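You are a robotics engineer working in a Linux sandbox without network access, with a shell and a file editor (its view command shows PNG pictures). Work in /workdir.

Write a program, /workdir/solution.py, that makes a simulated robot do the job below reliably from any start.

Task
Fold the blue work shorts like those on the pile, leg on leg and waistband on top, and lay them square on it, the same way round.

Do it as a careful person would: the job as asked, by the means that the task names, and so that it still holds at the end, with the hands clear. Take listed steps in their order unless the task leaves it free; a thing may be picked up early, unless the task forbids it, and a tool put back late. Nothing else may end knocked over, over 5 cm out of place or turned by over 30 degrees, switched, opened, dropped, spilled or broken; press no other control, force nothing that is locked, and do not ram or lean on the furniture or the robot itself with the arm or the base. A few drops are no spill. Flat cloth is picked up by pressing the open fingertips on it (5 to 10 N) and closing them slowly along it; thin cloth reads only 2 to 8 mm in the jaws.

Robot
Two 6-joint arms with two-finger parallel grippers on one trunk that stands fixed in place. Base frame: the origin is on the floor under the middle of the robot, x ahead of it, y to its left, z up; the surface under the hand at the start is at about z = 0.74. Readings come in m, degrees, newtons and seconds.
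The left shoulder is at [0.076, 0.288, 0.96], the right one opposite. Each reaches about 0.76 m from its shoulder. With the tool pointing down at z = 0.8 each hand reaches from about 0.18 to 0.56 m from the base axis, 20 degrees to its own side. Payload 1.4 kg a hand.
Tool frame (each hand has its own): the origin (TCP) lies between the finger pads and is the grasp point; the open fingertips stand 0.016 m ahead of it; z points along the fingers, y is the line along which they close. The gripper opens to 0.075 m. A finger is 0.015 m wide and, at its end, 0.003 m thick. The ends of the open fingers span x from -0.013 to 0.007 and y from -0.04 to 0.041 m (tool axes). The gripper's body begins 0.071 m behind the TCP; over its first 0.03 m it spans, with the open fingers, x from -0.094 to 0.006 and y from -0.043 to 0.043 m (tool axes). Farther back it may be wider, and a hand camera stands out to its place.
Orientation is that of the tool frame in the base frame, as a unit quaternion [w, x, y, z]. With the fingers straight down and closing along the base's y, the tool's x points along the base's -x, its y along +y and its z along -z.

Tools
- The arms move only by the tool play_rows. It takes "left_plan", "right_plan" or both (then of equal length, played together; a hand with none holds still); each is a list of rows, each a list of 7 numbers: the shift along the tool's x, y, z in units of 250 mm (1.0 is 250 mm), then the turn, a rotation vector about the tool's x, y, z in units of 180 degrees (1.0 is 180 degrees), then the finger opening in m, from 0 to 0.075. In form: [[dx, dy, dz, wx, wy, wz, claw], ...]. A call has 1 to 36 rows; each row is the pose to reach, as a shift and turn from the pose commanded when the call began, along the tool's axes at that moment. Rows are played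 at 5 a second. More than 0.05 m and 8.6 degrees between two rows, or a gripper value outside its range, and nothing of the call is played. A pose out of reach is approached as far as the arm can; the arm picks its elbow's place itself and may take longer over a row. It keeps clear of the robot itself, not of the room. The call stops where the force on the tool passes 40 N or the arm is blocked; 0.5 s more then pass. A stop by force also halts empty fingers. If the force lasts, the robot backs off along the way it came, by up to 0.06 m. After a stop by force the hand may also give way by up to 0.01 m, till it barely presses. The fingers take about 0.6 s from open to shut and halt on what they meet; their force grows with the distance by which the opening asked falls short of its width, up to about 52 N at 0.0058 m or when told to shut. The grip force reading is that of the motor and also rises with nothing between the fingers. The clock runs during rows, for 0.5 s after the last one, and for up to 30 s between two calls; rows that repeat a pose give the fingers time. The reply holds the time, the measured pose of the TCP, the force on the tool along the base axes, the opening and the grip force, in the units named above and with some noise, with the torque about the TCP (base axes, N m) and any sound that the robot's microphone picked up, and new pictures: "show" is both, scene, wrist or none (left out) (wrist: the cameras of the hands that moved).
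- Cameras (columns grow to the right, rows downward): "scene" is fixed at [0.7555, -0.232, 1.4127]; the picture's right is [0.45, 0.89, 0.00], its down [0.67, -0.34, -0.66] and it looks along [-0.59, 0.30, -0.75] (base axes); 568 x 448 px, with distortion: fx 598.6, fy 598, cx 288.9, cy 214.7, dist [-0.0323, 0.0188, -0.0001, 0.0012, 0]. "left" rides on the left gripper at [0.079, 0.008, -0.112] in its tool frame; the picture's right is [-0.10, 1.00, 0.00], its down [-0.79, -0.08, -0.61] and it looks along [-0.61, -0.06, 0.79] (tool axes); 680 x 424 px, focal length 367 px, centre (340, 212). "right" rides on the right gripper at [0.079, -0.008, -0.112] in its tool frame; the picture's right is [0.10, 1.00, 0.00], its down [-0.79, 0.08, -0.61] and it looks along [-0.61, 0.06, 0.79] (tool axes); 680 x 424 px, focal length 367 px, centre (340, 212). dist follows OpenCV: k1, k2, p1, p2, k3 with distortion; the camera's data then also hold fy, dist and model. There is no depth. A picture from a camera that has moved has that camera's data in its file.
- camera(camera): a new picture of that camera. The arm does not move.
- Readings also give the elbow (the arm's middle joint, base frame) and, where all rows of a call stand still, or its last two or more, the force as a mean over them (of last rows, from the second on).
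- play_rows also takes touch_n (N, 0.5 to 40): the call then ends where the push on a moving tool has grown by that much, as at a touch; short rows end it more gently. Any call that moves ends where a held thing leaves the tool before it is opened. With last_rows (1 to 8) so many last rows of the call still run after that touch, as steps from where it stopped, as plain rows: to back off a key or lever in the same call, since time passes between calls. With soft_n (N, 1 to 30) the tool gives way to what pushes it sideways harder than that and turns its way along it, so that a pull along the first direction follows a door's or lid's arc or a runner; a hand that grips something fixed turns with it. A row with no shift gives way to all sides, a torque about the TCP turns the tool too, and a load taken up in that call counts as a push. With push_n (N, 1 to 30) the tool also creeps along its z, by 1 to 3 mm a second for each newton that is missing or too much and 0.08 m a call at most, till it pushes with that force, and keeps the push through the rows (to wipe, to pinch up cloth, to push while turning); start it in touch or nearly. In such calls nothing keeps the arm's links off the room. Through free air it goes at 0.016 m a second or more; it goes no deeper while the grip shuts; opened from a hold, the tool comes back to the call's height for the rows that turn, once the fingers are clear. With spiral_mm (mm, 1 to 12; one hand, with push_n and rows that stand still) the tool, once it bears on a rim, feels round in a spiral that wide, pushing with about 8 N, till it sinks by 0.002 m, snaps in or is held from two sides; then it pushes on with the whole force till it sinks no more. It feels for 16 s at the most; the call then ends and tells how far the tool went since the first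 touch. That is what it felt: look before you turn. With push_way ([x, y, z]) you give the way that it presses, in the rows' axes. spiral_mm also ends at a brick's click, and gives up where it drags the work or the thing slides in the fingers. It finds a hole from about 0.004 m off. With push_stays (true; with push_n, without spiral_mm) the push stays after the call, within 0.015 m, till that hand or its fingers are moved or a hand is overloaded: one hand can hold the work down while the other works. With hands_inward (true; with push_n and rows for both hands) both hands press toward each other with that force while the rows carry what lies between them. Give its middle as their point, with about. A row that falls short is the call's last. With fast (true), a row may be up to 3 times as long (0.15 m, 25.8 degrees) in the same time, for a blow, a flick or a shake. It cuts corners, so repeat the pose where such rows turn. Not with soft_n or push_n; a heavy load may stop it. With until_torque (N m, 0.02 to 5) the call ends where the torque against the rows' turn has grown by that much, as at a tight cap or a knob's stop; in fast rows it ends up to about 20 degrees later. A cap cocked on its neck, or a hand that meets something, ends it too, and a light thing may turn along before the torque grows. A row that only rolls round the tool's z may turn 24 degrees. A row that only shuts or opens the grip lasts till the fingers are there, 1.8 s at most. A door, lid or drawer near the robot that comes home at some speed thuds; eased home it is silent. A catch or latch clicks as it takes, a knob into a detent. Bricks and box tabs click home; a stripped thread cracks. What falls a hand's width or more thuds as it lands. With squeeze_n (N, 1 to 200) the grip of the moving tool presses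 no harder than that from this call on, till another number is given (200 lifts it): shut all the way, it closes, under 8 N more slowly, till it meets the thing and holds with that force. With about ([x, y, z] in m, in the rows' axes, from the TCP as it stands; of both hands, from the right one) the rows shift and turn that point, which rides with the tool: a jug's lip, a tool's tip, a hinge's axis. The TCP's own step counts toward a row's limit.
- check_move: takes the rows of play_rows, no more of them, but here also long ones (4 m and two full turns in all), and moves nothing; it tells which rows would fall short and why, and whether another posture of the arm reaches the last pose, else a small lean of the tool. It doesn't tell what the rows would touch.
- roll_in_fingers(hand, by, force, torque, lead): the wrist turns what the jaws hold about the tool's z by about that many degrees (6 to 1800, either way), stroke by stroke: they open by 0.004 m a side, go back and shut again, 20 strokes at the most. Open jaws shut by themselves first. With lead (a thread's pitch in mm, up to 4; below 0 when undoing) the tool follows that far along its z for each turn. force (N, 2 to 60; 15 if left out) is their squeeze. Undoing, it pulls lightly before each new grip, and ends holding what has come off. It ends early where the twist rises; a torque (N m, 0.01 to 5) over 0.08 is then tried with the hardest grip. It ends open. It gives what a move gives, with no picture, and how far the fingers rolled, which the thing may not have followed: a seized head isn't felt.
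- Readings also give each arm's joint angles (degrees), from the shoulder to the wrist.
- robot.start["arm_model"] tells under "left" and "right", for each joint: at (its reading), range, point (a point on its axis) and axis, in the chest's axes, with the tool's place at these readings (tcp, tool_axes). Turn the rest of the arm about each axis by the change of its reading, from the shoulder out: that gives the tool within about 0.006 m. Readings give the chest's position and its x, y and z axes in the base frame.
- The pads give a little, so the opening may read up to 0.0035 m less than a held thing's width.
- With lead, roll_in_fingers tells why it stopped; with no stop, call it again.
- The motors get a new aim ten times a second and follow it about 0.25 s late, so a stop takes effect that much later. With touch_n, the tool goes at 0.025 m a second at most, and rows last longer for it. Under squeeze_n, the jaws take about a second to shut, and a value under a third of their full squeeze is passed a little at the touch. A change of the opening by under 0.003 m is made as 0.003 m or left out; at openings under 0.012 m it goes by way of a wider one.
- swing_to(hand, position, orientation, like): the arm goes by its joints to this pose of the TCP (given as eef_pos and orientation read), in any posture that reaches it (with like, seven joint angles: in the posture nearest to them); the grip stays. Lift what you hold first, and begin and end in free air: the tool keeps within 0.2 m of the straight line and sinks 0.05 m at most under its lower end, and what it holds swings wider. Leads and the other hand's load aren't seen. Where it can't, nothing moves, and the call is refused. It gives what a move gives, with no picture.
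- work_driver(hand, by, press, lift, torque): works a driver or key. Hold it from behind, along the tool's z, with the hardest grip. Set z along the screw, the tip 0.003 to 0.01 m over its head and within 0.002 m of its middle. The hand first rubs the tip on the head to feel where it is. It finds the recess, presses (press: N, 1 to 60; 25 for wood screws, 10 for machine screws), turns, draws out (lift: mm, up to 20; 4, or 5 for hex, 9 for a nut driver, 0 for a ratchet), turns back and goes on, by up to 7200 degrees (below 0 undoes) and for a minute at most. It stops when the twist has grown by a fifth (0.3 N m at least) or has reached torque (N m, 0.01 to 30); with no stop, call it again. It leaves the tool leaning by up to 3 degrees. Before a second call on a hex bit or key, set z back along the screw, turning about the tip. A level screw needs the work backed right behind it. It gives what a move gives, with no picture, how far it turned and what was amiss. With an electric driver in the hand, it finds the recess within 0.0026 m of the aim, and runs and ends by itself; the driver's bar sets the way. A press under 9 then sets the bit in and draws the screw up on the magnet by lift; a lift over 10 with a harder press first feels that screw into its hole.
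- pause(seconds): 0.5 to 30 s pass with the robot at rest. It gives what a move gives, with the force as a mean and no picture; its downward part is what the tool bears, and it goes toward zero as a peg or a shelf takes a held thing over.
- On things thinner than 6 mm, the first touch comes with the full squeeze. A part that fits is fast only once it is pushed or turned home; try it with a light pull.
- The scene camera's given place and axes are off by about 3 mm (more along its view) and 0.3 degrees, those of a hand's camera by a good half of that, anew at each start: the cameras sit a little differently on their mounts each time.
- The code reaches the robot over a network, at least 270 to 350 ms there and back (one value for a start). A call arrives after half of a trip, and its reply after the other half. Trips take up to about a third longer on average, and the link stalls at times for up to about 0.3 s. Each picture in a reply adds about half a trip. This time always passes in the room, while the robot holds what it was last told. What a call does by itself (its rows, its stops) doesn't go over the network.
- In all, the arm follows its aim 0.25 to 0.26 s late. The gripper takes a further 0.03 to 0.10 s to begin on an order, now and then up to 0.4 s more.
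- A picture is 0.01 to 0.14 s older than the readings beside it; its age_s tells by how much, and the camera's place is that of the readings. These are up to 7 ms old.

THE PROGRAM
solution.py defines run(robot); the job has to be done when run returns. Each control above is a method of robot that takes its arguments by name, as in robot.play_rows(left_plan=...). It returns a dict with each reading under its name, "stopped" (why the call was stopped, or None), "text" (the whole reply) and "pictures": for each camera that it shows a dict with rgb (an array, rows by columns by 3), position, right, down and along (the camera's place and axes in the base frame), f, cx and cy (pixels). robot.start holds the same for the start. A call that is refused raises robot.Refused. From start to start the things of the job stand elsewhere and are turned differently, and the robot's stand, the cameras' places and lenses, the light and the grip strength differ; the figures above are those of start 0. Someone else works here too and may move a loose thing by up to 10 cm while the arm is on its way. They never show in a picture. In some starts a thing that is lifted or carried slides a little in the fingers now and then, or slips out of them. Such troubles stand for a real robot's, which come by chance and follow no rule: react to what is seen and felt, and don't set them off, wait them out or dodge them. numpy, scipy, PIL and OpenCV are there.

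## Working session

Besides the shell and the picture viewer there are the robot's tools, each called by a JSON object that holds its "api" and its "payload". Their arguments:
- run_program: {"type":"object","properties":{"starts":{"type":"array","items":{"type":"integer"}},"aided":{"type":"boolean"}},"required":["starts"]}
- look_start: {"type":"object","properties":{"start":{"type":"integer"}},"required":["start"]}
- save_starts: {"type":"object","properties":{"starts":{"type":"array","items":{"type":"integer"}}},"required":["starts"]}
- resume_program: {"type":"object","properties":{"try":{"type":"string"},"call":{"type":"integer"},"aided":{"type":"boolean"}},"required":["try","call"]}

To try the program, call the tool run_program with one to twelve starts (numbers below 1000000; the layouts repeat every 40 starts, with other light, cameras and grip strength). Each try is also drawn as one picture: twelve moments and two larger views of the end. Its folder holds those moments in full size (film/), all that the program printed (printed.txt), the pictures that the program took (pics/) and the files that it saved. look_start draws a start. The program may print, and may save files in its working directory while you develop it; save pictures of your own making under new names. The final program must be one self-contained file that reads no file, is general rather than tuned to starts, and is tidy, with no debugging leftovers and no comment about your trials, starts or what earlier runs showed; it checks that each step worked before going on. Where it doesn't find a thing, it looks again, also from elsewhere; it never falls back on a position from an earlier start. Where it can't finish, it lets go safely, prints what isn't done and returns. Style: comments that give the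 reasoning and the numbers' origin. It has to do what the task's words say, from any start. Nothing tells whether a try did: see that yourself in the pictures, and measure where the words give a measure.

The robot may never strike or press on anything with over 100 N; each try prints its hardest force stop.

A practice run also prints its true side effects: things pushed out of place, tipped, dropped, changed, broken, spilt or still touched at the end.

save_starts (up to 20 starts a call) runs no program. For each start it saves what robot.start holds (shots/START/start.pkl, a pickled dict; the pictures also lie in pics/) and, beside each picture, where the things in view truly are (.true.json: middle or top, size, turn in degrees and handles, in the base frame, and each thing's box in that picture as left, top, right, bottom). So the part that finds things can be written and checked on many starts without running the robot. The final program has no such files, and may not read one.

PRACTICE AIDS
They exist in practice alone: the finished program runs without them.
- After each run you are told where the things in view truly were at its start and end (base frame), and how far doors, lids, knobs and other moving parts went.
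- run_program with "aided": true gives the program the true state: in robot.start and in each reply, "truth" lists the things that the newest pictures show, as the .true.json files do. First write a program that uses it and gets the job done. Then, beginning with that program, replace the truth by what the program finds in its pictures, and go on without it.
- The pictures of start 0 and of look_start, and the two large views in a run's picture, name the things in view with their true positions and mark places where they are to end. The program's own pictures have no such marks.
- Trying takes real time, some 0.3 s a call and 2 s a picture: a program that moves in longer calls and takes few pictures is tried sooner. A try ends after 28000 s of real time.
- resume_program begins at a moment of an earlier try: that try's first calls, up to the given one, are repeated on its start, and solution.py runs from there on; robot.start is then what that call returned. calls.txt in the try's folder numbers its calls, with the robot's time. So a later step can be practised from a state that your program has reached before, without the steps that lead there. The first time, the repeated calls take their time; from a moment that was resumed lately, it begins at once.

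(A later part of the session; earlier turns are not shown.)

```bash
cd /workdir/d4; cat p4_steps.py
```

```text
# ---------------------------------------------------------------- skills

PARKED = {hand: Way(vec(0.3, 0.36 * side, 0.95), pointing_down(-65 * side, 3), 0.0)
          for hand, side in SIDE.items()}

# Pinched cloth lies double in the jaws and reads about 2 mm a layer; empty jaws read 0.
# These are the least readings for a grip on one layer and on a whole folded edge.
ONE_LAYER, ALL_LAYERS = 0.0012, 0.0048


def resting(place, axes, gap, height):
    """The fingertips' middle when their lowest edge is at a height above the table."""
    return vec(place[0], place[1], TABLE + height + 0.01 * abs(axes[2, 0]) + gap / 2 * abs(axes[2, 1]))


def reach(bot, hand, tip, axes, gap=None, heading=None):
    return Way(tip, bot.arms[hand].reaching(tip, axes, heading), gap)


def viewpoint(bot, hand, place, heading, tilt=0.0, height=0.34):
    """The pose that puts a hand's camera over a place; shut fingers hide least."""
    axes = pointing_down(heading, tilt)
    return reach(bot, hand, vec(place[0], place[1], TABLE + height) - axes @ bot.lens[hand], axes, 0.0)


def look_from_both_sides(bot, place, back=0.065, height=0.34):
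    """Two views that face each other. The cameras look 38 degrees ahead, so they stand off."""
    return bot.travel(look=True, **{
        hand: viewpoint(bot, hand, place + vec(-back, side * 0.27, 0), -78 * side, 0, height)
        for hand, side in SIDE.items()})


def look_down(bot, place, swing=70):
    """Two steep views by the right hand, turned so that its fingers hide different parts.

    From above, an error in the height of a thick thing hardly shifts its outline.
    """
    arm, views = bot.arms["right"], []
    bearing, now = arm.bearing(place), heading_of(-bot.goal["right"].axes[:, 0])
    inward = min(0.05, arm.distance(place) - 0.28)
    for heading in sorted((bearing - swing, bearing + swing), key=lambda h: abs(h - now)):
        spot = place - inward * toward(bearing) - 0.1 * toward(heading)
        views += bot.travel(look=True, right=viewpoint(bot, "right", spot, heading, -22, 0.43))
    return views


def pinch(bot, hand, thing, place, axes, gap, shift, force, depth, least, lift=0.03, edge=None):
    """Press the open fingertips on the cloth, shut them along it, and lift.

    The thing (outline and frame) is checked once more from just above, as it may have been
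    moved meanwhile; where millimetres count, the place follows an edge as seen from there.
    With a shift of half the gap while the jaws shut, one finger stands still and the other
    rakes the edge up to it. Depth is the cloth's thickness.
    """
    press, (outline, frame) = up(-force), thing
    views = bot.travel(look=True, **{hand: Way(resting(place, axes, gap, depth + 0.06), axes, gap)})
    if conflict(views, outline, frame) > 0.3:
        raise Failed("the cloth is no longer where it was seen")
    if edge:
        place = fit(views, edge, frame).placed(frame.local(place))
    bot.move(0.02, **{hand: [Way(resting(place, axes, gap, depth + 0.022)),
                             Way(resting(place, axes, gap, depth)), Way(force=press), Way()]})
    for _ in range(3):
        done = 1 - bot.gap(hand) / gap
        ways = [Way(resting(place + k * shift, axes, gap * (1 - k), depth), axes, gap * (1 - k), press)
                for k in np.arange(1, 9) / 8 if k > done + 0.05 or k == 1]
        try:
            bot.move(**{hand: ways + [Way()]})
            break
        except Failed:      # cloth that shifts between the closing jaws stops the call as a lost hold
            continue
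    bot.move(0.02, **{hand: [Way(gap=0.0, force=ZERO), Way(bot.goal[hand].tip + up(lift))]})
    if bot.gap(hand) < least:
        raise Failed(f"the pinch holds only {1000 * bot.gap(hand):.1f} mm of cloth")


def carry(bot, hand, ways, step=0.03):
    """Move held cloth, at 0.15 m a second so that it does not billow, and check the hold."""
    bot.move(step, **{hand: ways})
    if bot.gap(hand) < ONE_LAYER:
        raise Failed("the cloth slipped out of the fingers")


def gliding(bot, hand, start, end, heading, turn, gap, force, height):
    """A pose above the cloth, and waypoints that press on it, slide it along and rise again.

    The fingertips grip the cloth better than the table does, whose drag is about 0.3 of
    the press. Open fingertips are two points, so they turn the cloth with them too.
    """
    along = (end - start) / (np.linalg.norm(end - start) + 0.005)
    ways = []
    for k in np.linspace(0, 1, 4):
        place, facing = start + k * (end - start), heading + k * turn
        farthest = resting(place, np.eye(3), 0, height + 0.03) + 0.01 * toward(facing)
        axes = bot.arms[hand].reaching(farthest, pointing_down(facing), facing)
        ways.append(Way(resting(place, axes, gap, height), axes, gap, up(-force) + 0.3 * force * along))
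    first, last = ways[0], ways[-1]
    above = first._replace(tip=first.tip + up(0.06), force=ZERO)
    return above, ([Way(first.tip), Way(force=up(-force))] + ways
                   + [Way(force=up(-force)), Way(force=ZERO), Way(last.tip + up(0.06))])


def glide(bot, hand, start, end, turn=0.0, gap=0.07, force=10):
    heading = bot.arms[hand].bearing((start + end) / 2) - turn / 2
    above, ways = gliding(bot, hand, start, end, heading, turn, gap, force, 0.008)
    bot.travel(**{hand: above})
    bot.move(0.025, **{hand: ways})


def let_go(bot):
    """Lower whatever is held, open, and take both hands up and aside."""
    for hand in HANDS:
        tip, axes, gap, _ = bot.goal[hand]
        ways = []
        if gap < 0.02 and bot.gap(hand) > ONE_LAYER:
            tip = vec(tip[0], tip[1], min(tip[2], TABLE + 0.06))
            ways += [reach(bot, hand, tip, axes)._replace(force=ZERO), Way(gap=0.04), Way()]
        if tip[2] < TABLE + 0.12:
            ways += [Way(force=ZERO), reach(bot, hand, vec(tip[0], tip[1], TABLE + 0.12), axes)]
        if ways:
            bot.move(0.03, **{hand: ways})
    bot.travel(**PARKED)


# ---------------------------------------------------------------- steps

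class Job:
    """What is known so far."""

    def __init__(self):
        self.shorts = None      # the frame that the shorts would have if they were unfolded
        self.pile = None        # the frame of the pile's top pair
        self.outlook = None     # how the pile was looked at
        self.before = None      # those views, without the new pair on it
        self.undone = []        # what fell short without stopping the work

    @property
    def pair(self):
        return self.shorts.at(*FOLD)

    @pair.setter
    def pair(self, frame):
        self.shorts = frame.at(*-FOLD)


def survey(bot, job):
    """Find the flat shorts, and calibrate the arms on them from three unlike poses each."""
    def roughly(views):
        return search(views, FLAT, Frame((0.22, 0), 0), 0.24, 30, 0.03)     # anywhere within reach

    views = list(bot.first_views)
    for nearer in (0.0, 0.03, 0.05):
        middle = roughly(views)(0.25, 0)[1] / 2
        views = [] if nearer else views
        for x, y, z, heading, tilt in ((0.22, 0.22, 0.985, 0, -8), (0.42, 0.28, 0.955, -75, 0),
                                       (0.5, 0.22, 0.865, -10, 8)):
            views += bot.move(look=True, **{
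                hand: [reach(bot, hand, vec(x, middle + side * (y - nearer), z + nearer / 2),
                             pointing_down(side * heading, tilt), 0.075)] for hand, side in SIDE.items()})
        flat, errors = calibrate(views, roughly(views))
        if support(views, FLAT, flat) > 0.8:
            for hand in HANDS:
                bot.arms[hand].error = errors[hand]
                bot.goal[hand] = Way(*bot.fingertips(hand), 0.075, ZERO)
            job.shorts = flat
            return
    raise Failed("the pictures do not show the flat shorts")


def slide_to_left_hand(bot, job):
    """Slide the shorts, with both hands, to where the left hand reaches both hems' corners.

    The waistband then lies just inside the table's near edge. The left hand, which pulls,
    goes 12 mm farther, so that the cloth between the hands stays taut.
    """
    goal = Frame((0.19, 0.185), np.clip(job.shorts.heading, -8, 8) - 3)
    for _ in range(3):
        if np.linalg.norm(job.shorts.origin - goal.origin) > 0.05:
            above, ways = {}, {}
            for hand, spot, force, lead in (("left", (0.22, 0.2), 9, 0.012), ("right", (0.23, -0.13), 8, 0.0)):
                start, end = job.shorts(*spot), goal(*spot) + lead * goal.v
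                first, last = bot.arms[hand].bearing(start), bot.arms[hand].bearing(end)
                above[hand], ways[hand] = gliding(bot, hand, start, end, first, last - first, 0.05, force, 0.004)
            bot.travel(**above)
            job.shorts = goal
            bot.move(0.025, **ways)
        views = bot.travel(look=True, left=Way(goal(0.03, 0.15, 0.23), pointing_down(0, -6), 0.0),
                           right=Way(goal(0.06, -0.25, 0.23), pointing_down(25, -4), 0.0))
        job.shorts = expect("the waist", views, WAIST, locate(views, FLAT, job.shorts), 0, 0)
        if np.linalg.norm(job.shorts.origin - goal.origin) <= 0.05:
            return
    raise Failed("the shorts do not slide")


def fold_waist(bot, job):
    """Lay the waistband's left end on its right end.

    The end (v = 0.197) is raked 40 mm inward, so the grip lies about 0.155 m from the
    middle. On an arc flatter than a circle the cloth stays slack and drags nothing along.
    """
    waist = job.shorts
    gap, axes = 0.04, pointing_down(waist.heading, -20)     # leaning back keeps the wrist off the trunk
    bot.travel(right=Way(vec(0.33, -0.25, 0.95), pointing_down(35)))
    pinch(bot, "left", (WAIST, waist), waist(0.022, 0.177), axes, gap, -gap / 2 * waist.v, 8, 0.003, ONE_LAYER)
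    radius = 0.152
    arc = [waist(0.022 - 0.018 * k, radius * np.cos(k * np.pi) - 0.006 * k, 0.014 + 0.7 * radius * np.sin(k * np.pi))
           for k in np.arange(1, 7) / 6]
    carry(bot, "left", [reach(bot, "left", tip, axes, heading=-90) for tip in arc])

    # Leaving outward, low over the cloth, strokes the raked end flat again.
    tip, out = arc[-1], -waist.v
    axes = bot.arms["left"].reaching(tip + 0.05 * out + up(0.05), axes, -90)
    bot.move(0.025, left=[Way(tip + 0.012 * out, gap=0.03), Way(), Way(tip + 0.05 * out + up(0.004), axes),
                          Way(tip + 0.05 * out + up(0.07))])


def fold_leg(bot, job):
    """Lay the left hem's outer corner on the right one's."""
    waist, gap, inset = job.shorts, 0.045, 0.03

    # Folding the waist swings the left leg toward the robot by about 53 degrees.
    guess = waist.at(0.2, 0.245, 53).at(-LENGTH, -HEM_WIDTH)
    views = bot.travel(look=True, left=Way(guess(0.44, 0.28, 0.13), pointing_down(guess.heading), 0.075),
                       right=viewpoint(bot, "right", waist(0.25, -0.36), 30, 0, 0.32))
    corner = expect("the left hem's corner", views[:1], HEM_CORNER, guess, 0.1, 25)
    job.shorts = leg = expect("the right leg", views[1:], LEGS, waist, 0.1, 15)
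    bot.travel(right=PARKED["right"])
    pinch(bot, "left", (HEM_CORNER, corner), corner(LENGTH - inset, HEM_WIDTH - gap / 2),
          pointing_down(corner.heading), gap, ZERO, 12, 0.002, ONE_LAYER)

    # The way arches over the crotch, so the leg hangs slack until it is spread at the end.
    # The pinch has gathered a gap's width of cloth; 8 mm more make up for the slack.
    start = resting(bot.goal["left"].tip, np.eye(3), 0, 0.014)
    end = leg(LENGTH - inset, -HEM_WIDTH + gap - 0.008, 0.014)
    middle, top = (start + end) / 2, waist(0.27, -0.03, 0.16)
    carry(bot, "left", [
        reach(bot, "left", middle + (start - middle) * np.cos(k * np.pi) + (top - middle) * np.sin(k * np.pi),
              pointing_down(corner.heading + (leg.heading - corner.heading) * min(1, 1.3 * k)))
        for k in np.arange(1, 9) / 8], 0.035)
    clear = end - 0.03 * leg.v + vec(-0.012, 0, 0.004)
    bot.move(0.025, left=[Way(end - 0.008 * leg.v, gap=0.03), Way(),
                          reach(bot, "left", clear, pointing_down(leg.heading)), Way(clear + vec(-0.03, 0.02, 0.07))])
    job.shorts = expect("leg on leg", look_from_both_sides(bot, leg(0.26, -0.14)), HALF, leg)


def smooth_hem(bot, job):
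    """Brush the upper leg outward over its side seam, too lightly to move the lower one."""
    for start, end in (((0.43, -0.24), (0.455, -0.34)), ((0.33, -0.235), (0.335, -0.325))):
        glide(bot, "right", job.shorts(*start), job.shorts(*end), gap=0.0, force=0.5)
    bot.travel(right=PARKED["right"])


def fold_band(bot, job):
    """Carry the waistband over the legs, to where it lies in the pairs on the pile."""
    # The hand must stand beyond x = 0.26 m to close along the shorts, so they go ahead a little.
    half = job.shorts
    ahead = max(0.01, 0.26 - half(0, -0.1)[0])
    glide(bot, "left", half(0.3, -0.14), half(0.3 + ahead, -0.14), gap=0.05, force=8)
    job.shorts = half.at(ahead, 0)
    views = look_from_both_sides(bot, job.shorts(0.2, -0.13))
    job.shorts = half = expect("leg on leg", views, HALF, job.shorts)
    band = fit(views, BAND, half)

    # The near finger rakes both layers of the band up to the far one, which stands 80 mm
    # from the edge. Lifted high and drawn back, the cloth hangs square below the hand, and
    # the hems, 0.4 m of cloth ahead, slide in within reach.
    gap, held, high = 0.07, 0.08, 0.2
    axes = pointing_down(half.heading - 90)
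    place = band(held - gap / 2, -0.11)
    across = half.local(place)[1]
    back = (0.25 - half(0, across)[0]) / half.u[0]
    aside = across + 0.14 * (0.14 - back)       # slightly leftward, or the legs would swing round
    legs = half.at(back + 0.4 - held - LENGTH, 0.02)
    bot.travel(right=viewpoint(bot, "right", legs(0.2, -0.45), legs.heading + 30, 20, 0.35))
    pinch(bot, "left", (BAND, band), place, axes, gap, gap / 2 * half.u, 16, 0.004, ALL_LAYERS, 0.04)

    def through(frame, points):
        return [reach(bot, "left", frame(u, v, z), lean(tilt, frame.heading) @ axes, heading=frame.heading)
                for u, v, z, tilt in points]

    job.shorts = legs
    carry(bot, "left", through(half, [(held + 0.02, across, 0.7 * high, 0),
                                      (min(held, back + 0.05), (across + aside) / 2, high, 0), (back, aside, high, 0)]))
    views = bot.move(look=True, right=[Way()])
    if not borne_out(views, LEGS, locate(views, LEGS, legs, 0.08)):
        views += bot.travel(look=True, right=viewpoint(bot, "right", legs(0.4, -0.5), legs.heading + 75))
    job.shorts = legs = expect("the hems", views, LEGS, legs, 0.08)

    # Where the band lands decides where the fold forms: 68 mm beyond the hems, as on the pile.
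    land, v = LENGTH + 0.068 - held, -0.097
    carry(bot, "left", through(legs, [(land - 0.2, v, 0.97 * high, 0), (land - 0.1, v, 0.8 * high, -5),
                                      (land - 0.03, v, 0.45 * high, -10), (land, v, 0.03, -15)]))
    opened, lifted = through(legs, [(land + 0.01, v, 0.028, -10), (land + 0.01, v, 0.1, 0)])
    bot.move(0.02, left=[opened._replace(gap=0.035), Way(), lifted])


def unroll_band(bot, job):
    """Turn out the band, which the pinch has left rolled up, and see that it lies flat.

    The shut fingers, leaning 25 degrees, skim the pair at 16 mm, just over its four layers.
    They catch only the roll and tip it forward. If they drag the whole pair along instead,
    it is slid back, and the next stroke runs 5 mm higher.
    """
    def look():
        views = look_from_both_sides(bot, job.pair(*MIDDLE))
        job.pair = expect("the folded pair", views, PAIR_WITHOUT_BAND, job.pair, 0.18, 30)
        return views

    lip = np.array([[(0.232, v, 0.015) for v in np.arange(-0.16, -0.025, 0.005)]])  # along a flat band's middle
    look()
    home, spare = job.pair, 0.0
    for across in (-0.1, -0.06, -0.14):
        pair = job.pair
        axes = lean(25, pair.heading) @ pointing_down(pair.heading - 90)
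        ways = [reach(bot, "left", pair(u, across, z + spare), axes, 0.0, pair.heading)
                for u, z in ((0.06, 0.1), (0.07, 0.017), (0.17, 0.016), (0.28, 0.022), (0.28, 0.09))]
        bot.travel(left=ways[0])
        bot.move(0.02, left=ways[1:])
        flat = np.mean(evidence(look(), job.pair.placed(lip)) < 0) < 0.1
        if np.linalg.norm(job.pair.origin - home.origin) > 0.04:
            start, turn = job.pair(0.06, -0.15), home.heading - job.pair.heading
            job.pair, spare = home, spare + 0.005
            glide(bot, "left", start, home(0.06, -0.15), turn)
            look()
        if flat:        # a pat closes the band's open end
            return glide(bot, "left", job.pair(0.24, -0.13), job.pair(0.24, -0.13), gap=0.075, force=3)
    job.undone.append("getting the waistband quite flat")


def find_pile(bot, job):
    """Search the table's right end, and measure the pile from views that are centred on it."""
    for spot in ((0.4, -0.52), (0.45, -0.68), (0.35, -0.38)):
        pile = Frame(spot, 0).at(*-MIDDLE)
        for swing in (70, 70, 50):
            job.outlook = pile(*MIDDLE), swing
            job.before = look_down(bot, *job.outlook)
            pile = locate(job.before, PILE, pile, 0.18, 30)
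            seen = support(job.before, PILE, pile)
            if seen > 0.65 and np.linalg.norm(pile(*MIDDLE) - job.outlook[0]) < 0.08:
                # The outline is that of the whole stack; its top pair lies 8 mm and 2.3 degrees off it.
                job.pile = Frame(pile(*MIDDLE + (0.008, -0.001)), pile.heading + 2.3).at(*-MIDDLE)
                return
            if seen < 0.3:
                break
    raise Failed("the pictures do not show the pile")


# Drawn by its near right corner, the pair trails behind the hand like a cart with a 0.19 m
# shaft. The way below, in the pile's frame, ends with a straight stretch just long enough
# to swing it square, and needs less reach than a pull along the pile's diagonal would.
CORNER_START = (0.205, 0.07, 35)   # beside the pile, 7 cm clear of it: u, v and the pair's turn
CORNER_VIA = (0.262, -0.104)
CORNER_END = (0.011, -0.271)      # the pinch gathers 50 mm of the edge, which unrolls toward u = 0


def line_up(bot, job):
    """Slide the folded pair to its starting place beside the pile."""
    bot.travel(left=PARKED["left"])
    find_pile(bot, job)
    goal = job.pile.at(*CORNER_START).at(0, 0.279)
    for _ in range(3):
        # Pressed near its centre of weight it follows the hand, less up to 16 mm and an eighth of the turn.
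        start, end = job.pair(0.09, -0.15), goal(0.09, -0.15)
        lag = (end - start) * min(0.016 / np.linalg.norm(end - start), 0.1)
        turn, job.pair = goal.heading - job.pair.heading, goal
        glide(bot, "right", start, end + lag, 1.15 * turn - 7 * np.linalg.norm(end - start))
        views = look_down(bot, goal(*MIDDLE))
        job.pair = locate(views, PAIR, goal)
        if support(views, PAIR, job.pair) < 0.5 or conflict(views, PAIR, job.pair) > 0.2:
            job.pair = goal
            raise Failed("the pictures do not show the folded pair beside the pile")
        if conflict(views, PILE, job.pile) > 0.3:
            raise Failed("the pile is no longer where it was seen")
        if np.linalg.norm(job.pair(*MIDDLE) - goal(*MIDDLE)) < 0.03 and abs(job.pair.heading - goal.heading) < 10:
            return
    raise Failed("the folded pair does not slide")


def pull_onto_pile(bot, job):
    """Pinch all layers at the near right corner and draw the pair onto the pile."""
    pair, pile, span = job.pair, job.pile, 0.06

    # The near finger stands on the table, 10 mm off the fold; the far one rakes toward it.
    for tilt in range(10, 32, 3):
        axes = lean(tilt, pair.heading) @ pointing_down(pair.heading - 88)
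        if bot.arms["right"].inverse(pair(span / 2, -0.255, 0.06) - axes @ TIP, axes)[1]:
            break
    pinch(bot, "right", (PAIR_WITHOUT_BAND, pair), pair(span / 2 - 0.01, -0.251), axes,
          span / np.cos(np.radians(tilt)), -span / 2 * pair.u, 10, 0.002, ALL_LAYERS, edge=NEAR_CORNER)

    # At 85 mm the corner clears the pile; lifted much higher, the hem would hang and tuck under.
    # The fingers lean along the cloth, so that it leaves them without a kink.
    via, end, turned = pile(*CORNER_VIA), pile(*CORNER_END), pair.heading - pile.heading
    for place, height, turn, tilt in ((bot.goal["right"].tip, 0.085, turned, 30), (via, 0.085, turned, 30),
                                      (via + 0.6 * (end - via), 0.08, 0.3 * turned, 30), (end, 0.05, 0, 15)):
        axes = lean(tilt, pile.heading + turn) @ pointing_down(pile.heading + turn - 85)
        carry(bot, "right", [reach(bot, "right", vec(place[0], place[1], TABLE + height), axes)])

    # Backing out before rising lays the gathered edge down instead of lifting it.
    opened, drawn, lifted = (reach(bot, "right", end - by * pile.u + up(z), axes, 0.035)
                             for by, z in ((0.01, 0.054), (0.045, 0.06), (0.045, 0.13)))
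    bot.move(0.02, right=[opened, Way(), drawn, lifted])


def check_result(bot, job):
    """Compare the pile's outline with what it was: the task allows 2.5 cm at the edges."""
    views = look_down(bot, *job.outlook)
    top = fit(views, ON_PILE, job.pile, (0.05, 0.04, 0.03, 0.02, 0.015, 0.012, 0.012), job.before)
    edges = job.pile.local(top.placed(np.c_[PAIR.points, PAIR.foot]))[:, :2]
    off = np.abs(np.r_[edges.min(0) - PAIR.points.min(0), edges.max(0) - PAIR.points.max(0)]).max()
    if off > 0.025:
        raise Failed(f"the pair lies {100 * off:.1f} cm off the pile's edges")


# ---------------------------------------------------------------- the job

STEPS = ((survey, "finding the shorts"),
         (slide_to_left_hand, "sliding them within reach"),
         (fold_waist, "folding the waist"),
         (fold_leg, "laying leg on leg"),
         (smooth_hem, "smoothing the hem"),
         (fold_band, "folding the waistband over"),
         (unroll_band, "flattening the waistband"),
         (line_up, "sliding the pair to the pile"),
         (pull_onto_pile, "laying it on the pile"),
         (check_result, "getting it square"))

# How the shorts can lie between steps: the outline, its place in the shorts' frame, and the
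# first and the last of the steps that can go on from there. The least specific comes last.
STAGES = ((PAIR_WITHOUT_BAND, FOLD, 6, 7), (HALF, ZERO[:2], 4, 5), (FLAT, ZERO[:2], 1, 1),
          (WAIST_FOLDED, ZERO[:2], 3, 3))


def take_stock(bot, job, failed):
    """After a failed step, look from up to six places how the shorts lie; gives the next step."""
    if job.shorts is None:
        return failed
    views = []
    for back, height in ((0.065, 0.36), (0.15, 0.4), (0.0, 0.3)):
        views += look_from_both_sides(bot, job.shorts(0.33, -0.12), back, height)
        for outline, place, first, last in STAGES:
            frame = locate(views, outline, job.shorts.at(*place), 0.18, 45)
            if borne_out(views, outline, frame):
                job.shorts = frame.at(*-place)
                return int(np.clip(failed, first, last))
    raise Failed("the pictures show no stage of the folding to go on from")


def finish(bot):
    """Clear the hands. A move that is stopped backs off by itself, so it is worth repeating."""
    for _ in range(3):
        try:
            return let_go(bot)
        except Failed as trouble:
            print(f"Trouble while clearing the hands: {trouble}.")


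def run(robot):
    bot, job, step, retries = Bot(robot), Job(), 0, 4
    while step < len(STEPS):
        action, name = STEPS[step]
        try:
            action(bot, job)
            step += 1
        except Failed as trouble:
            print(f"Trouble while {name}: {trouble}.")
            if action is check_result or retries == 0:
                break
            retries -= 1
            finish(bot)
            try:
                step = take_stock(bot, job, step)
            except Failed as trouble:
                print(f"Giving up: {trouble}.")
                break
    finish(bot)
    undone = job.undone + [name for _, name in STEPS[step:]]
    print(f"Not done: {', '.join(undone)}." if undone else "The shorts are folded and lie square on the pile.")
```

```bash
cd /workdir/d4; cat p2_see.py; cat dev.py; cat mk.sh lg.sh
```

```text
# ---------------------------------------------------------------- outlines

class Outline:
    """An outline as points 2 mm apart, with outward normals.

    A camera above the thing sees the top of its rim against the table, a camera
    beside it the foot of the rim, so each point has both heights.
    """

    def __init__(self, points, normals, top, foot):
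        self.points, self.normals, self.top, self.foot = points, normals, top, foot
        self.tree = cKDTree(points)

    @classmethod
    def polygon(cls, corners):
        """From anticlockwise corners (u, v, top, foot) in mm."""
        ring = np.vstack([corners, corners[:1]]) / 1000
        run = np.r_[0, np.cumsum(np.linalg.norm(np.diff(ring[:, :2], axis=0), axis=1))]
        dense = np.stack([np.interp(np.arange(0, run[-1], 0.002), run, c) for c in ring.T], 1)
        along = np.roll(dense[:, :2], -1, 0) - np.roll(dense[:, :2], 1, 0)
        along /= np.linalg.norm(along, axis=1)[:, None]
        return cls(dense[:, :2], along[:, ::-1] * (1, -1), dense[:, 2], dense[:, 3])

    def part(self, wanted):
        keep = wanted(*self.points.T)
        return Outline(self.points[keep], self.normals[keep], self.top[keep], self.foot[keep])

    def raised(self, height):
        return Outline(self.points, self.normals, self.top + height, self.foot + height)


# The garment's cut, measured in calibrated pictures. Its frame is at the middle of the
# waistband's edge, with u toward the hems. The left half (u, v, height in mm) runs from
# the crotch along the inner seam, the hem, the side seam and the waistband.
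LEFT_HALF = vec((293, 1, 2), (299, 9, 2), (318, 17, 2), (474, 34, 3), (480, 44, 4), (480, 272, 4),
                (482, 304, 7), (480, 313, 7), (472, 315, 6), (314, 301, 4), (304, 297, 4),
                (287, 285, 4), (264, 284, 4), (230, 278, 4), (183, 265, 5), (150, 253, 5),
                (95, 228, 5), (44, 199, 5), (6, 197, 8), (0, 190, 7), (2, 150, 4))[:, [0, 1, 2, 2]]
RIGHT_HALF = LEFT_HALF[::-1] * (1, -1, 1, 1)
LENGTH, HEM_WIDTH = 0.48, 0.311   # from the waistband to the hems; from the middle to a hem's corner
FLAT = Outline.polygon(np.vstack([RIGHT_HALF, LEFT_HALF]))
WAIST = FLAT.part(lambda u, v: u < 0.14)
HEM_CORNER = FLAT.part(lambda u, v: (u > 0.38) & (v > 0.2))

# Leg on leg: the right half, twice as thick, with a fold from the crotch to the waistband.
HALF = Outline.polygon(np.vstack([RIGHT_HALF[:-2] * (1, 1, 0, 0) + (0, 0, 8, 3),
                                  [(290, -4, 9, 4), (0, -4, 11, 6)]]))
LEGS = HALF.part(lambda u, v: u > 0.35)
BAND = HALF.part(lambda u, v: u < 0.14)
WAIST_FOLDED = HALF.part(lambda u, v: (u < 0.08) | (v < -0.15))   # whatever the left leg does

# A folded pair, measured on the pile. Its frame is at the near left corner, where both
# folds meet; the hems end at u = 194 mm and the waistband lies 68 mm beyond them.
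PAIR = Outline.polygon(vec((0, 0, 18, 8), (0, -279, 18, 8), (30, -288, 12, 3), (194, -302, 8, 3),
                           (194, -212, 8, 3), (218, -190, 22, 8), (262, -188, 22, 6), (262, 0, 20, 6)))
PAIR_WITHOUT_BAND = PAIR.part(lambda u, v: (u < 0.17) | (v < -0.22))
NEAR_CORNER = PAIR.part(lambda u, v: (u < 0.12) & (v < -0.15))
MIDDLE = vec(0.131, -0.151)
FOLD = vec(LENGTH - 0.194, -0.005)          # the pair's frame in that of the unfolded shorts
PILE, ON_PILE = PAIR.raised(0.012), PAIR.raised(0.032)   # the pile is 32 mm high


# ---------------------------------------------------------------- seeing

class View:
    """One picture, reduced to cloth and table pixels and the rays along their border."""

    def __init__(self, picture, hand=None, pivot=None, lever=None):
        self.hand, self.lever = hand, lever
        self.given = (np.array(picture["position"]),
                      np.array([picture["right"], picture["down"], picture["along"]]))
        self.pivot = self.given[0] if pivot is None else pivot
        self.position, self.axes = self.given
        self.focal = vec(picture["f"], picture.get("fy", picture["f"]))
        self.centre = vec(picture["cx"], picture["cy"])
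        self.distortion = np.array(picture.get("dist", np.zeros(5)))

        # Blueness is a ratio, so shadows hardly change it: the cloth has over 0.2, the
        # table under 0. Brightness counts relative to the table's, as the light varies.
        image = cv2.GaussianBlur(picture["rgb"].astype(np.float32), (0, 0), 0.8)
        red, blue = image[..., 0], image[..., 2]
        blueness = (blue - red) / (blue + red + 8)
        table = np.percentile(np.r_[red[(blueness < 0.04) & (red > 110)], 140], 75)
        bare = (blueness < 0.04) & (red > 0.5 * table)
        grey = ((blueness < 0.17) & ~bare & (image.max(2) < 0.6 * table)).astype(np.uint8)
        robot = cv2.dilate(cv2.morphologyEx(grey, cv2.MORPH_OPEN, np.ones((5, 5))), np.ones((7, 7)))
        self.kind = ((blueness > 0.13) * 1.0 - bare).astype(np.float32) * (robot == 0)
        pixels, outward = self._border(red, blue, blueness, table)
        self.border, self.beyond = self._rays(pixels), self._rays(pixels + 3 * outward)

    @staticmethod
    def _border(red, blue, blueness, table):
        """Sub-pixel points, and their outward directions, where cloth meets bright table.

        Where the dark fingers cover the cloth, the far side is not bright: that is no border.
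        """
        cloth = (blueness > 0.13).astype(np.uint8)
        rim = np.argwhere(cloth > cv2.erode(cloth, np.ones((3, 3))))[::3]
        slope = np.stack(np.gradient(cv2.GaussianBlur(cloth.astype(np.float32), (0, 0), 2)), -1)
        outward = -slope[rim[:, 0], rim[:, 1]]
        outward /= np.linalg.norm(outward, axis=1)[:, None] + 1e-9
        steps = np.arange(-5, 5.1, 0.5)
        across = np.moveaxis(rim[:, None] + steps[:, None] * outward[:, None], -1, 0)
        tint, light, level = (map_coordinates(a, across, order=1, mode="nearest")
                              for a in (blueness, red, red - 0.8 * blue))
        middle = (level[:, 2] + level[:, -3]) / 2
        row, step = np.arange(len(rim)), np.argmax(level > middle[:, None], 1).clip(1)
        before, after = level[row, step - 1], level[row, step]
        offset = steps[step - 1] + 0.5 * (middle - before) / (after - before + 1e-9)
        clean = ((tint[:, 0] > 0.15) & (tint[:, -1] < 0.02) & (np.abs(offset) < 3)
                 & (light[:, -1] > np.maximum(0.47 * table, 1.6 * light[:, 0])))
        return (rim + offset[:, None] * outward)[clean, ::-1], outward[clean, ::-1]

    def _rays(self, pixels):
        plane = (pixels - self.centre) / self.focal
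        if len(plane):
            plane = cv2.undistortPoints(plane[:, None], np.eye(3), self.distortion)[:, 0]
        return np.c_[plane, np.ones(len(plane))]

    def _hit(self, rays, height):
        return self.position + rays * ((TABLE + height - self.position[2]) / rays[:, 2])[:, None]

    def correct(self, twist):
        """Turn the camera about its pivot and shift it, from the place that was given."""
        turn = rotation(twist[:3])
        self.position = self.pivot + turn @ (self.given[0] - self.pivot) + twist[3:]
        self.axes = self.given[1] @ turn.T

    def shows(self, points):
        """For a grid of points: 1 where cloth is seen, -1 where bare table, 0 where neither."""
        seen = (points - self.position) @ self.axes.T
        plane = seen[..., :2] / np.maximum(seen[..., 2:], 1e-3)
        square = np.minimum((plane ** 2).sum(-1, keepdims=True), 1)
        plane = plane * (1 + self.distortion[0] * square + self.distortion[1] * square ** 2)
        pixel = np.clip(plane * self.focal + self.centre, -9, 9999).astype(np.float32)
        return cv2.remap(self.kind, pixel[..., 0], pixel[..., 1], cv2.INTER_NEAREST)

    def match(self, outline, frame, scale):
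        """Pair the border with an outline.

        Gives for each border point where it lies, the direction in which its miss grows,
        the miss, a weight, and its outline point (-1 if over 5 mm from any). The weight
        falls off beyond the scale, and for far or slanting rays, which are less sure.
        """
        down = (self.border @ self.axes)[:, 2] < -0.2
        rays, beyond = self.border[down] @ self.axes, self.beyond[down] @ self.axes
        height = outline.top.mean()
        for _ in range(3):
            places = self._hit(rays, height)
            distance, nearest = outline.tree.query(frame.local(places)[:, :2])
            normals = outline.normals[nearest] @ frame.axes[:2, :2].T
            slant = -(normals * rays[:, :2]).sum(1) / rays[:, 2]
            used, height = height, np.where(slant > 0, outline.top[nearest], outline.foot[nearest])
        facing = ((self._hit(beyond, used) - places)[:, :2] * normals).sum(1) > 0
        miss = ((frame.local(places)[:, :2] - outline.points[nearest]) * outline.normals[nearest]).sum(1)
        gradient = np.c_[normals, slant]
        noise = (np.linalg.norm(places - self.position, axis=1) / self.focal[0] * np.hypot(1, slant)
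                 + 0.25 * np.abs(slant) * (outline.top - outline.foot)[nearest] + 0.0005)
        weight = facing / (1 + (distance / (scale + noise)) ** 2) ** 2 / (noise + scale / 2) ** 2 / 3
        return places, gradient, miss, weight, np.where(facing & (distance < 0.005 + noise), nearest, -1)


CELL = 0.005
GRID = np.stack(np.meshgrid(np.arange(0, 1.1, CELL), np.arange(-1.1, 1.0, CELL), [TABLE],
                            indexing="ij"), -1)[:, :, 0]


def evidence(views, points):
    """For a grid of points: 1 cloth, -1 bare, 0 unseen.

    Cloth can hide bare table but bare table cannot hide cloth, so it counts double.
    """
    seen = np.array([view.shows(points) for view in views])
    return np.sign((seen > 0).sum(0) - 2 * (seen < 0).sum(0))


def conflict(views, outline, frame, margin=0.025):
    """The share of the visible outline with bare table well inside or cloth well outside.

    Seen at a slant, the rim covers a spot outside at one height, but not at both.
    """
    probes = [np.c_[outline.points + side * margin * outline.normals, height]
              for side, height in ((-1, outline.foot), (1, 0 * outline.top), (1, outline.top))]
    inside, low, high = evidence(views, frame.placed(np.array(probes)))
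    outside = np.minimum(low, high)
    return np.sum((inside < 0) | (outside > 0)) / max(50, np.sum((inside != 0) | (outside != 0)))


def support(views, outline, frame):
    """The share of the outline, in 2 cm pieces, along which a border is seen."""
    hits = np.concatenate([view.match(outline, frame, 0.003)[4] for view in views])
    return len(np.unique(hits[hits >= 0] // 10)) / np.ceil(len(outline.points) / 10)


def borne_out(views, outline, frame):
    """Whether the views show the outline there; the fingers may hide a third of it."""
    return support(views, outline, frame) >= 0.6 and conflict(views, outline, frame) <= 0.15


def search(views, outline, guess, reach, turn, margin):
    """The frame near a guess with most cloth just inside the outline and table just outside."""
    seen = evidence(views, GRID + up(outline.foot.mean()))
    middle = outline.points.mean(0)
    points, normals = outline.points[::6] - middle, outline.normals[::6]
    probes = np.vstack([points - margin * normals, points + margin * normals])
    wanted = np.repeat([1, -1], len(points))
    steps = np.arange(-reach, reach + 1e-6, margin / 2)
    centres = guess(*middle)[:2] + np.stack(np.meshgrid(steps, steps), -1).reshape(-1, 2)
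    best = (-np.inf, guess)
    for heading in guess.heading + np.arange(-turn, turn + 1e-6, 2.5):
        spots = centres[:, None] + probes @ about_z(heading)[:2, :2].T
        cells = np.rint((spots - GRID[0, 0, :2]) / CELL).astype(int).clip(0, np.array(seen.shape) - 1)
        score = seen[cells[..., 0], cells[..., 1]] @ wanted
        if score.max() > best[0]:
            best = (score.max(), Frame(centres[score == score.max()].mean(0), heading).at(*-middle))
    return best[1]


def frame_slopes(places, gradient, frame):
    """How the misses change with the frame's shift along x and y and its turn."""
    return -np.c_[gradient[:, :2], np.cross(places - frame.origin, gradient)[:, 2]]


def moved(frame, step):
    return Frame(frame.origin[:2] + step[:2], frame.heading + np.degrees(step[2]))


def fit(views, outline, frame, scales=(0.012, 0.008, 0.006, 0.004, 0.003, 0.003), before=None):
    """Refine a frame by Gauss-Newton on the border, trusting far-off points ever less.

    With views from before the thing was laid down, a border outside the outline counts
    only where it is new: an old one belongs to what lies underneath.
    """
    for scale in scales:
        normal, pull = np.diag(1 / vec(0.02, 0.02, 0.1) ** 2), np.zeros(3)
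        for view in views:
            places, gradient, miss, weight, _ = view.match(outline, frame, scale)
            if before and len(places):
                old = min(before, key=lambda other: np.linalg.norm(other.position - view.position))
                new = old.shows((places - gradient * (0.005, 0.005, 0))[None])[0] < 0
                weight = weight * ((miss < 0) | new)
            slopes = frame_slopes(places, gradient, frame)
            normal += slopes.T @ (slopes * weight[:, None])
            pull += slopes.T @ (weight * miss)
        frame = moved(frame, -np.linalg.solve(normal, pull))
    return frame


def locate(views, outline, guess, reach=0.12, turn=20):
    """The best frame for an outline; the reach covers a thing that was moved by 10 cm."""
    return fit(views, outline, search(views, outline, guess, reach, turn, 0.014))


def expect(what, views, outline, guess, reach=0.12, turn=20):
    """The frame of an outline that has to be in the views."""
    frame = locate(views, outline, guess, reach, turn)
    if not borne_out(views, outline, frame):
        raise Failed(f"the pictures do not show {what}")
    return frame


def calibrate(views, frame):
    """Fit the flat shorts and both arms' errors to all views at once.

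    The hands truly lie millimetres and degrees from their readings, too far for a pinch
    at an edge. The shorts serve as the calibration target. Unknown are their frame; for
    each arm six joint offsets and the camera's turn and shift on its mount; and a small
    error of each view. The spreads (rad, m) follow the errors that the task names.
    """
    arm = np.r_[0.008, 0.008, 0.008, 0.035, 0.025, 0.04, [0.003] * 3, [0.002] * 3]
    own = [np.repeat((0.002, 0.0008) if view.hand else (0.005, 0.003), 3) for view in views]
    spread = np.concatenate([vec(0.1, 0.1, 0.3), arm, arm] + own)
    levers = np.zeros((len(views), 6, len(spread)))
    for i, view in enumerate(views):
        levers[i, :, 27 + 6 * i:33 + 6 * i] = np.eye(6)
        if view.hand:
            first = 3 + 12 * HANDS.index(view.hand)
            levers[i, :, first:first + 12] = view.lever
    state = np.zeros(len(spread))
    for scale in (0.03, 0.03, 0.02, 0.015, 0.01, 0.006, 0.004, 0.002, 0.0015, 0.0012, 0.0012):
        normal, pull = np.diag(1 / spread ** 2), state / spread ** 2
        for view, lever in zip(views, levers):
            view.correct(lever @ state)
            places, gradient, miss, weight, _ = view.match(FLAT, frame, scale)
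            slopes = np.c_[np.cross(places - view.pivot, gradient), gradient] @ lever
            slopes[:, :3] = frame_slopes(places, gradient, frame)
            normal += slopes.T @ (slopes * weight[:, None])
            pull += slopes.T @ (weight * miss)
        state -= np.linalg.solve(normal, pull)
        frame, state[:3] = moved(frame, state[:3]), 0
    return frame, {"left": state[3:15], "right": state[15:27]}


# ================= development hooks
import pickle, time, sys
np.set_printoptions(precision=3, suppress=True, linewidth=200)
D = dict(n=0, bot=None, f=None, t0=time.time(), tag='start')
def log(*a):
    if D['f'] is None: D['f'] = open('log.txt', 'w')
    print(*a, file=D['f'], flush=True)
def truth_line(frame=None):
    T = [t for t in D['bot'].reply.get('truth', []) if 'own_corners' in t]
    if not T: return ''
    t = T[0]; c = np.array(t['own_corners'] + [t['neck']]); c = frame.local(c) if frame else c
    return ' '.join(n + '(' + ' '.join(f'{v*1000:.0f}' for v in p) + ')' for n, p in zip(['HR', 'HL', 'WL', 'WR', 'N'], c)) + f" top {(t['top_z']-TABLE)*1000:.0f}"
def corners_line(frame):
    T = [t for t in D['bot'].reply.get('truth', []) if 'own_corners' in t]
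    if not T: return ''
    c = frame.local(np.array(T[0]['corners']))
    return ' '.join('(' + ' '.join(f'{v*1000:.0f}' for v in p) + ')' for p in c)
def note(tag, *a):
    if isinstance(a[0], Frame):
        f = a[0]; log('N', tag, f'({f.origin[0]*1000:.0f} {f.origin[1]*1000:.0f} {f.heading:.1f})', *[np.round(x, 2) for x in a[1:]], truth_line(f))
    else: log('N', tag, *[np.round(x * 1000, 1) for x in a])
_move, _view, _init = Bot.move, Bot.view, Bot.__init__
def caller():
    f = sys._getframe(2); names = []
    while f and f.f_code.co_name != 'run': names.append(f.f_code.co_name); f = f.f_back
    return [n for n in names if n[0] != '<' and n not in ('move', 'travel', 'work', 'init')][::-1] or ['run']
def init(s, robot): D['bot'] = s; _init(s, robot)
def move(s, *a, **k):
    who = '/'.join(caller())
    try: return _move(s, *a, **k)
    except Failed as e: log('STOP', who, e, [l[-110:] for l in s.reply['text'].split('\n') if 'out of reach' in l]); raise
    finally:
        L = s.reply; o = f"[{L['clock']:.1f}|{time.time()-D['t0']:.0f}] {who}"
        for h in HANDS:
            if h in k:
                p, R = s.fingertips(h); g = s.goal[h]
                o += f" |{h[0]} {(p*1000).round().astype(int)} e{((p-g[0])*1000).round().astype(int)} F{np.round(L[h+'_wrist_force']).astype(int)} g{s.gap(h)*1000:.1f} q{np.degrees(s.angles(h)).round().astype(int)}"
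        log(' '.join(o.split())); t = truth_line()
        if t: log('     T', t)
def view(s, camera):
    p = dict(s.reply['pictures'][camera]); v = _view(s, camera)
    p['read'] = {k: x for k, x in s.reply.items() if k not in ('pictures', 'text', 'arm_model')}; p['cam'] = camera
    p['x'] = {h: s.arms[h].error.copy() for h in HANDS}
    p['true'] = dict(position=v.position, right=v.axes[0], down=v.axes[1], along=v.axes[2], **{k: p[k] for k in ('f', 'cx', 'cy', 'fy', 'dist') if k in p})
    pickle.dump(p, open(f"s{D['n']:03d}_{caller()[0].replace('_','')}_{camera[0]}.pkl", 'wb')); D['n'] += 1
    return v
Bot.move, Bot.view, Bot.__init__ = move, view, init

def wrap(name, before=None, after=None):
    f = globals()[name]
    def g(*a, **k):
        if before: before(*a, **k)
        r = f(*a, **k)
        if after: after(r, *a, **k)
        return r
    g.__code__ = g.__code__.replace(co_name='work'); g.__name__ = name; globals()[name] = g
def oname(o): return [k for k, v in globals().items() if v is o][0]
_conflict, _print = conflict, print
def print(*a, **k):
    if 'file' not in k: log('N said', *a)
    _print(*a, **k)
wrap('locate', after=lambda r, v, o, *a, **k: note(oname(o) + '.' + caller()[0], r, support(v, o, r), _conflict(v, o, r)))
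wrap('conflict', after=lambda r, v, o, *a: log('N conflict', caller()[-1], oname(o), round(r, 2)) if caller()[-1] != 'borne_out' else None)
wrap('pinch', after=lambda r, bot, hand, *a, **k: note('gap', bot.gap(hand)))
wrap('fit', after=lambda r, v, o, pile, *a, **k: seen_top(D['bot'], pile, r) if o is ON_PILE else None)
wrap('take_stock', after=lambda r, *a: log('N said resume at', STEPS[r][1]))
def true_pile(bot, F):
    T = [t for t in bot.reply.get('truth', []) if 'folded' in t['name']]
    log('N truepile', *[np.round(np.r_[(F.local(np.array(t['centre']))[:2] - MIDDLE) * 1000, t['yaw'] + 90 - F.heading], 1) for t in sorted(T, key=lambda t: -t['centre'][2])])
def true_pose(bot, P):
    T = [t for t in bot.reply.get('truth', []) if 'own_corners' in t]; Q = [t for t in bot.reply.get('truth', []) if 'folded' in t['name'] and t['centre'][2] > 0.755]
    if not T or not Q: return ''
    P = Frame(Q[0]['centre'], Q[0]['yaw'] + 90).at(*-MIDDLE); c = P.local(np.array(T[0]['corners']))[:, :2]
    M = np.array([(0, 0), (0, -0.279), (0.194, -0.302), (0.262, 0)]); C = np.array([c[np.argmin(np.linalg.norm(c - m, axis=1))] for m in M])
    a, b = M - M.mean(0), C - C.mean(0); h = np.degrees(np.arctan2((a[:, 0] * b[:, 1] - a[:, 1] * b[:, 0]).sum(), (a * b).sum()))
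    return str(np.r_[(C.mean(0) + about_z(h)[:2, :2] @ (MIDDLE - M.mean(0)) - MIDDLE) * 1000, h].round().astype(int))
def seen_top(bot, P, top):
    e = P.local(top.placed(np.c_[PAIR.points, PAIR.foot]))[:, :2]; off = np.abs(np.r_[e.min(0) - PAIR.points.min(0), e.max(0) - PAIR.points.max(0)]).max()
    log('N top seen', np.r_[(P.local(top(*MIDDLE))[:2] - MIDDLE) * 1000, top.heading - P.heading, off * 1000].round().astype(int), 'true', true_pose(bot, P), truth_line(P))
    true_pile(bot, P); note('end', P); log('N c1', corners_line(P))
wrap('pull_onto_pile', before=lambda bot, job: log('N path', *np.r_[CORNER_VIA, CORNER_END] * 1000) or log('N start', np.round(job.pile.local(job.pair(0, -0.279))[:2] * 1000), round(job.pair.heading - job.pile.heading, 1), corners_line(job.pair)))
def rewire():
    global STEPS
    STEPS = tuple((globals()[f.__name__], n) for f, n in STEPS)
rewire()
#!/bin/bash
cd /workdir/d4; cat p1_base.py p2_see.py p3_move.py p4_steps.py "$@" > ../solution.py; cd /tmp; python3 -c "import runpy;runpy.run_path('/workdir/solution.py')" && date
#!/bin/bash
# lg.sh RUN regex [starts]
for d in $(ls -d /workdir/runs/$1_* | sort -t t -k3 -n); do s=${d##*start}; if [ -n "$3" ] && ! [[ ",$3," == *",$s,"* ]]; then continue; fi
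echo "== $s gaps$(grep '^N gap' $d/log.txt | cut -c6- | tr -d '\n')"; grep -E "^N ($2)|STOP|failed" $d/log.txt | sed 's/^N //' | cut -c1-170; done
```

```bash
cd /workdir/d4; ls /workdir /workdir/d4; ls /workdir/runs/023* 2>/dev/null | head -30; cat x4.py; cat t17.py
```

```text
/workdir:
__pycache__
d2
d3
d4
dev
pics
runs
shots
solution.py
start0

/workdir/d4:
dev.py
dry.py
lg.sh
mk.sh
off.py
old7
ov.py
p1_base.py
p2_see.py
p3_move.py
p4_steps.py
sm.py
t10.py
t11.py
t12.py
t13.py
t14.py
t15.py
t16.py
t17.py
t18.py
t19.py
t20.py
t21.py
t22.py
t23.py
t24.py
t25.py
t26.py
t27.py
t9.py
x3.py
x4.py
/workdir/runs/023_start114:
calls.txt
film
film.png
log.txt
pics
printed.txt
s000_init_l.pkl
s001_init_r.pkl
s002_init_s.pkl
s003_survey_l.pkl
s004_survey_r.pkl
s005_survey_l.pkl
s006_survey_r.pkl
s007_survey_l.pkl
s008_survey_r.pkl
s009_slidetolefthand_l.pkl
s010_slidetolefthand_r.pkl
s011_foldwaist_l.pkl
s012_foldleg_l.pkl
s013_foldleg_r.pkl
s014_foldleg_l.pkl
s015_foldleg_l.pkl
s016_foldleg_r.pkl
s017_foldband_l.pkl
s018_foldband_r.pkl
s019_foldband_l.pkl
s020_foldband_r.pkl
s021_unrollband_l.pkl
s022_unrollband_r.pkl
def pat(r, bot, job):
    pair = job.pair
    note('pat0', pair)
    if D['V'][1] == 'p':
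        axes = bot.arms['left'].reaching(pair(0.245, -0.13, 0.08), pointing_down(pair.heading), pair.heading)
        ways = [Way(resting(pair(0.24, -0.13), axes, 0.075, z), axes, 0.075) for z in (0.08, 0.008)]
        bot.travel(left=ways[0])
        bot.move(0.02, left=[ways[1], Way(force=up(-3)), Way(), Way(force=ZERO), ways[0]])
    else:
        axes = lean(20, pair.heading) @ pointing_down(pair.heading - 90)
        ways = [reach(bot, "left", pair(u, v, z), axes, 0.0, pair.heading) for u, v, z in ((0.2, -0.14, 0.08), (0.2, -0.14, 0.018), (0.29, -0.16, 0.012), (0.29, -0.16, 0.08))]
        bot.travel(left=ways[0]); bot.move(0.02, left=ways[1:])
    views = look_from_both_sides(bot, job.pair(*MIDDLE))
    job.pair = expect("the folded pair", views, PAIR_WITHOUT_BAND, job.pair)
    note('pat1', job.pair)
wrap('unroll_band', after=pat); rewire()
_run = run
def run(robot):
    global STROKE
    k = int(robot.start['pictures']['scene']['position'][0] * 1e4); V = D['V'] = 'AB'[k % 2] + 'ps'[k // 2 % 2]; log('N variant', V)
    if V[0] == 'B': STROKE = ((0.06, 0.1), (0.07, 0.021), (0.17, 0.021), (0.28, 0.024), (0.28, 0.09))
    _run(robot)
from off import *
import re
EDGE=PAIR.part(lambda u,v:(u<0.003)&(v<-0.15))
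CORN=PAIR.part(lambda u,v:(u<0.12)&(v<-0.15))
for run in sys.argv[1].split(','):
  for d in dirs(run):
    fs=sorted(glob.glob(d+'/s???_pullontopile_r.pkl'))
    if not fs: continue
    L=open(d+'/log.txt').read().split('\n');i=[k for k,l in enumerate(L) if l.startswith('N start')][0]
    l=[l for l in L[:i] if l.startswith('N PAIR.line') or l.startswith('N PACKET.line')][-1].split('(')[1].split(')')[0].split();P=Frame((float(l[0])/1000,float(l[1])/1000),float(l[2]))
    b=Bot(FakeRobot(num(d)));v=oldview(b,fs[0]);tip,ax=b.fingertips('right');F=fit([v],CORN,P)
    mv=[l for l in L[i:] if l.startswith('[')][:4];pos=[np.array(re.search(r'\|r \[([-\d ]+)\]',l).group(1).split(),float)/1000 for l in mv];g=[re.search(r' g([\d.]+)',l).group(1) for l in mv]
    c=shorts(b)['corners'];c=P.local(np.array(c))*1000;c=c[np.argmin(np.linalg.norm(c[:,:2]-(0,-279),axis=1))]
    print(run,num(d),'hover fit',(P.local(F(0,-0.279))[:2]*1000-(0,-279)).round(),round(F.heading-P.heading,1),'sup',round(support([v],CORN,F),2),'truecorner',c.round(),'pressed mid in F',(F.local(pos[1])*1000).round(),'shut',(F.local(pos[2])*1000).round(),g[2:])
```

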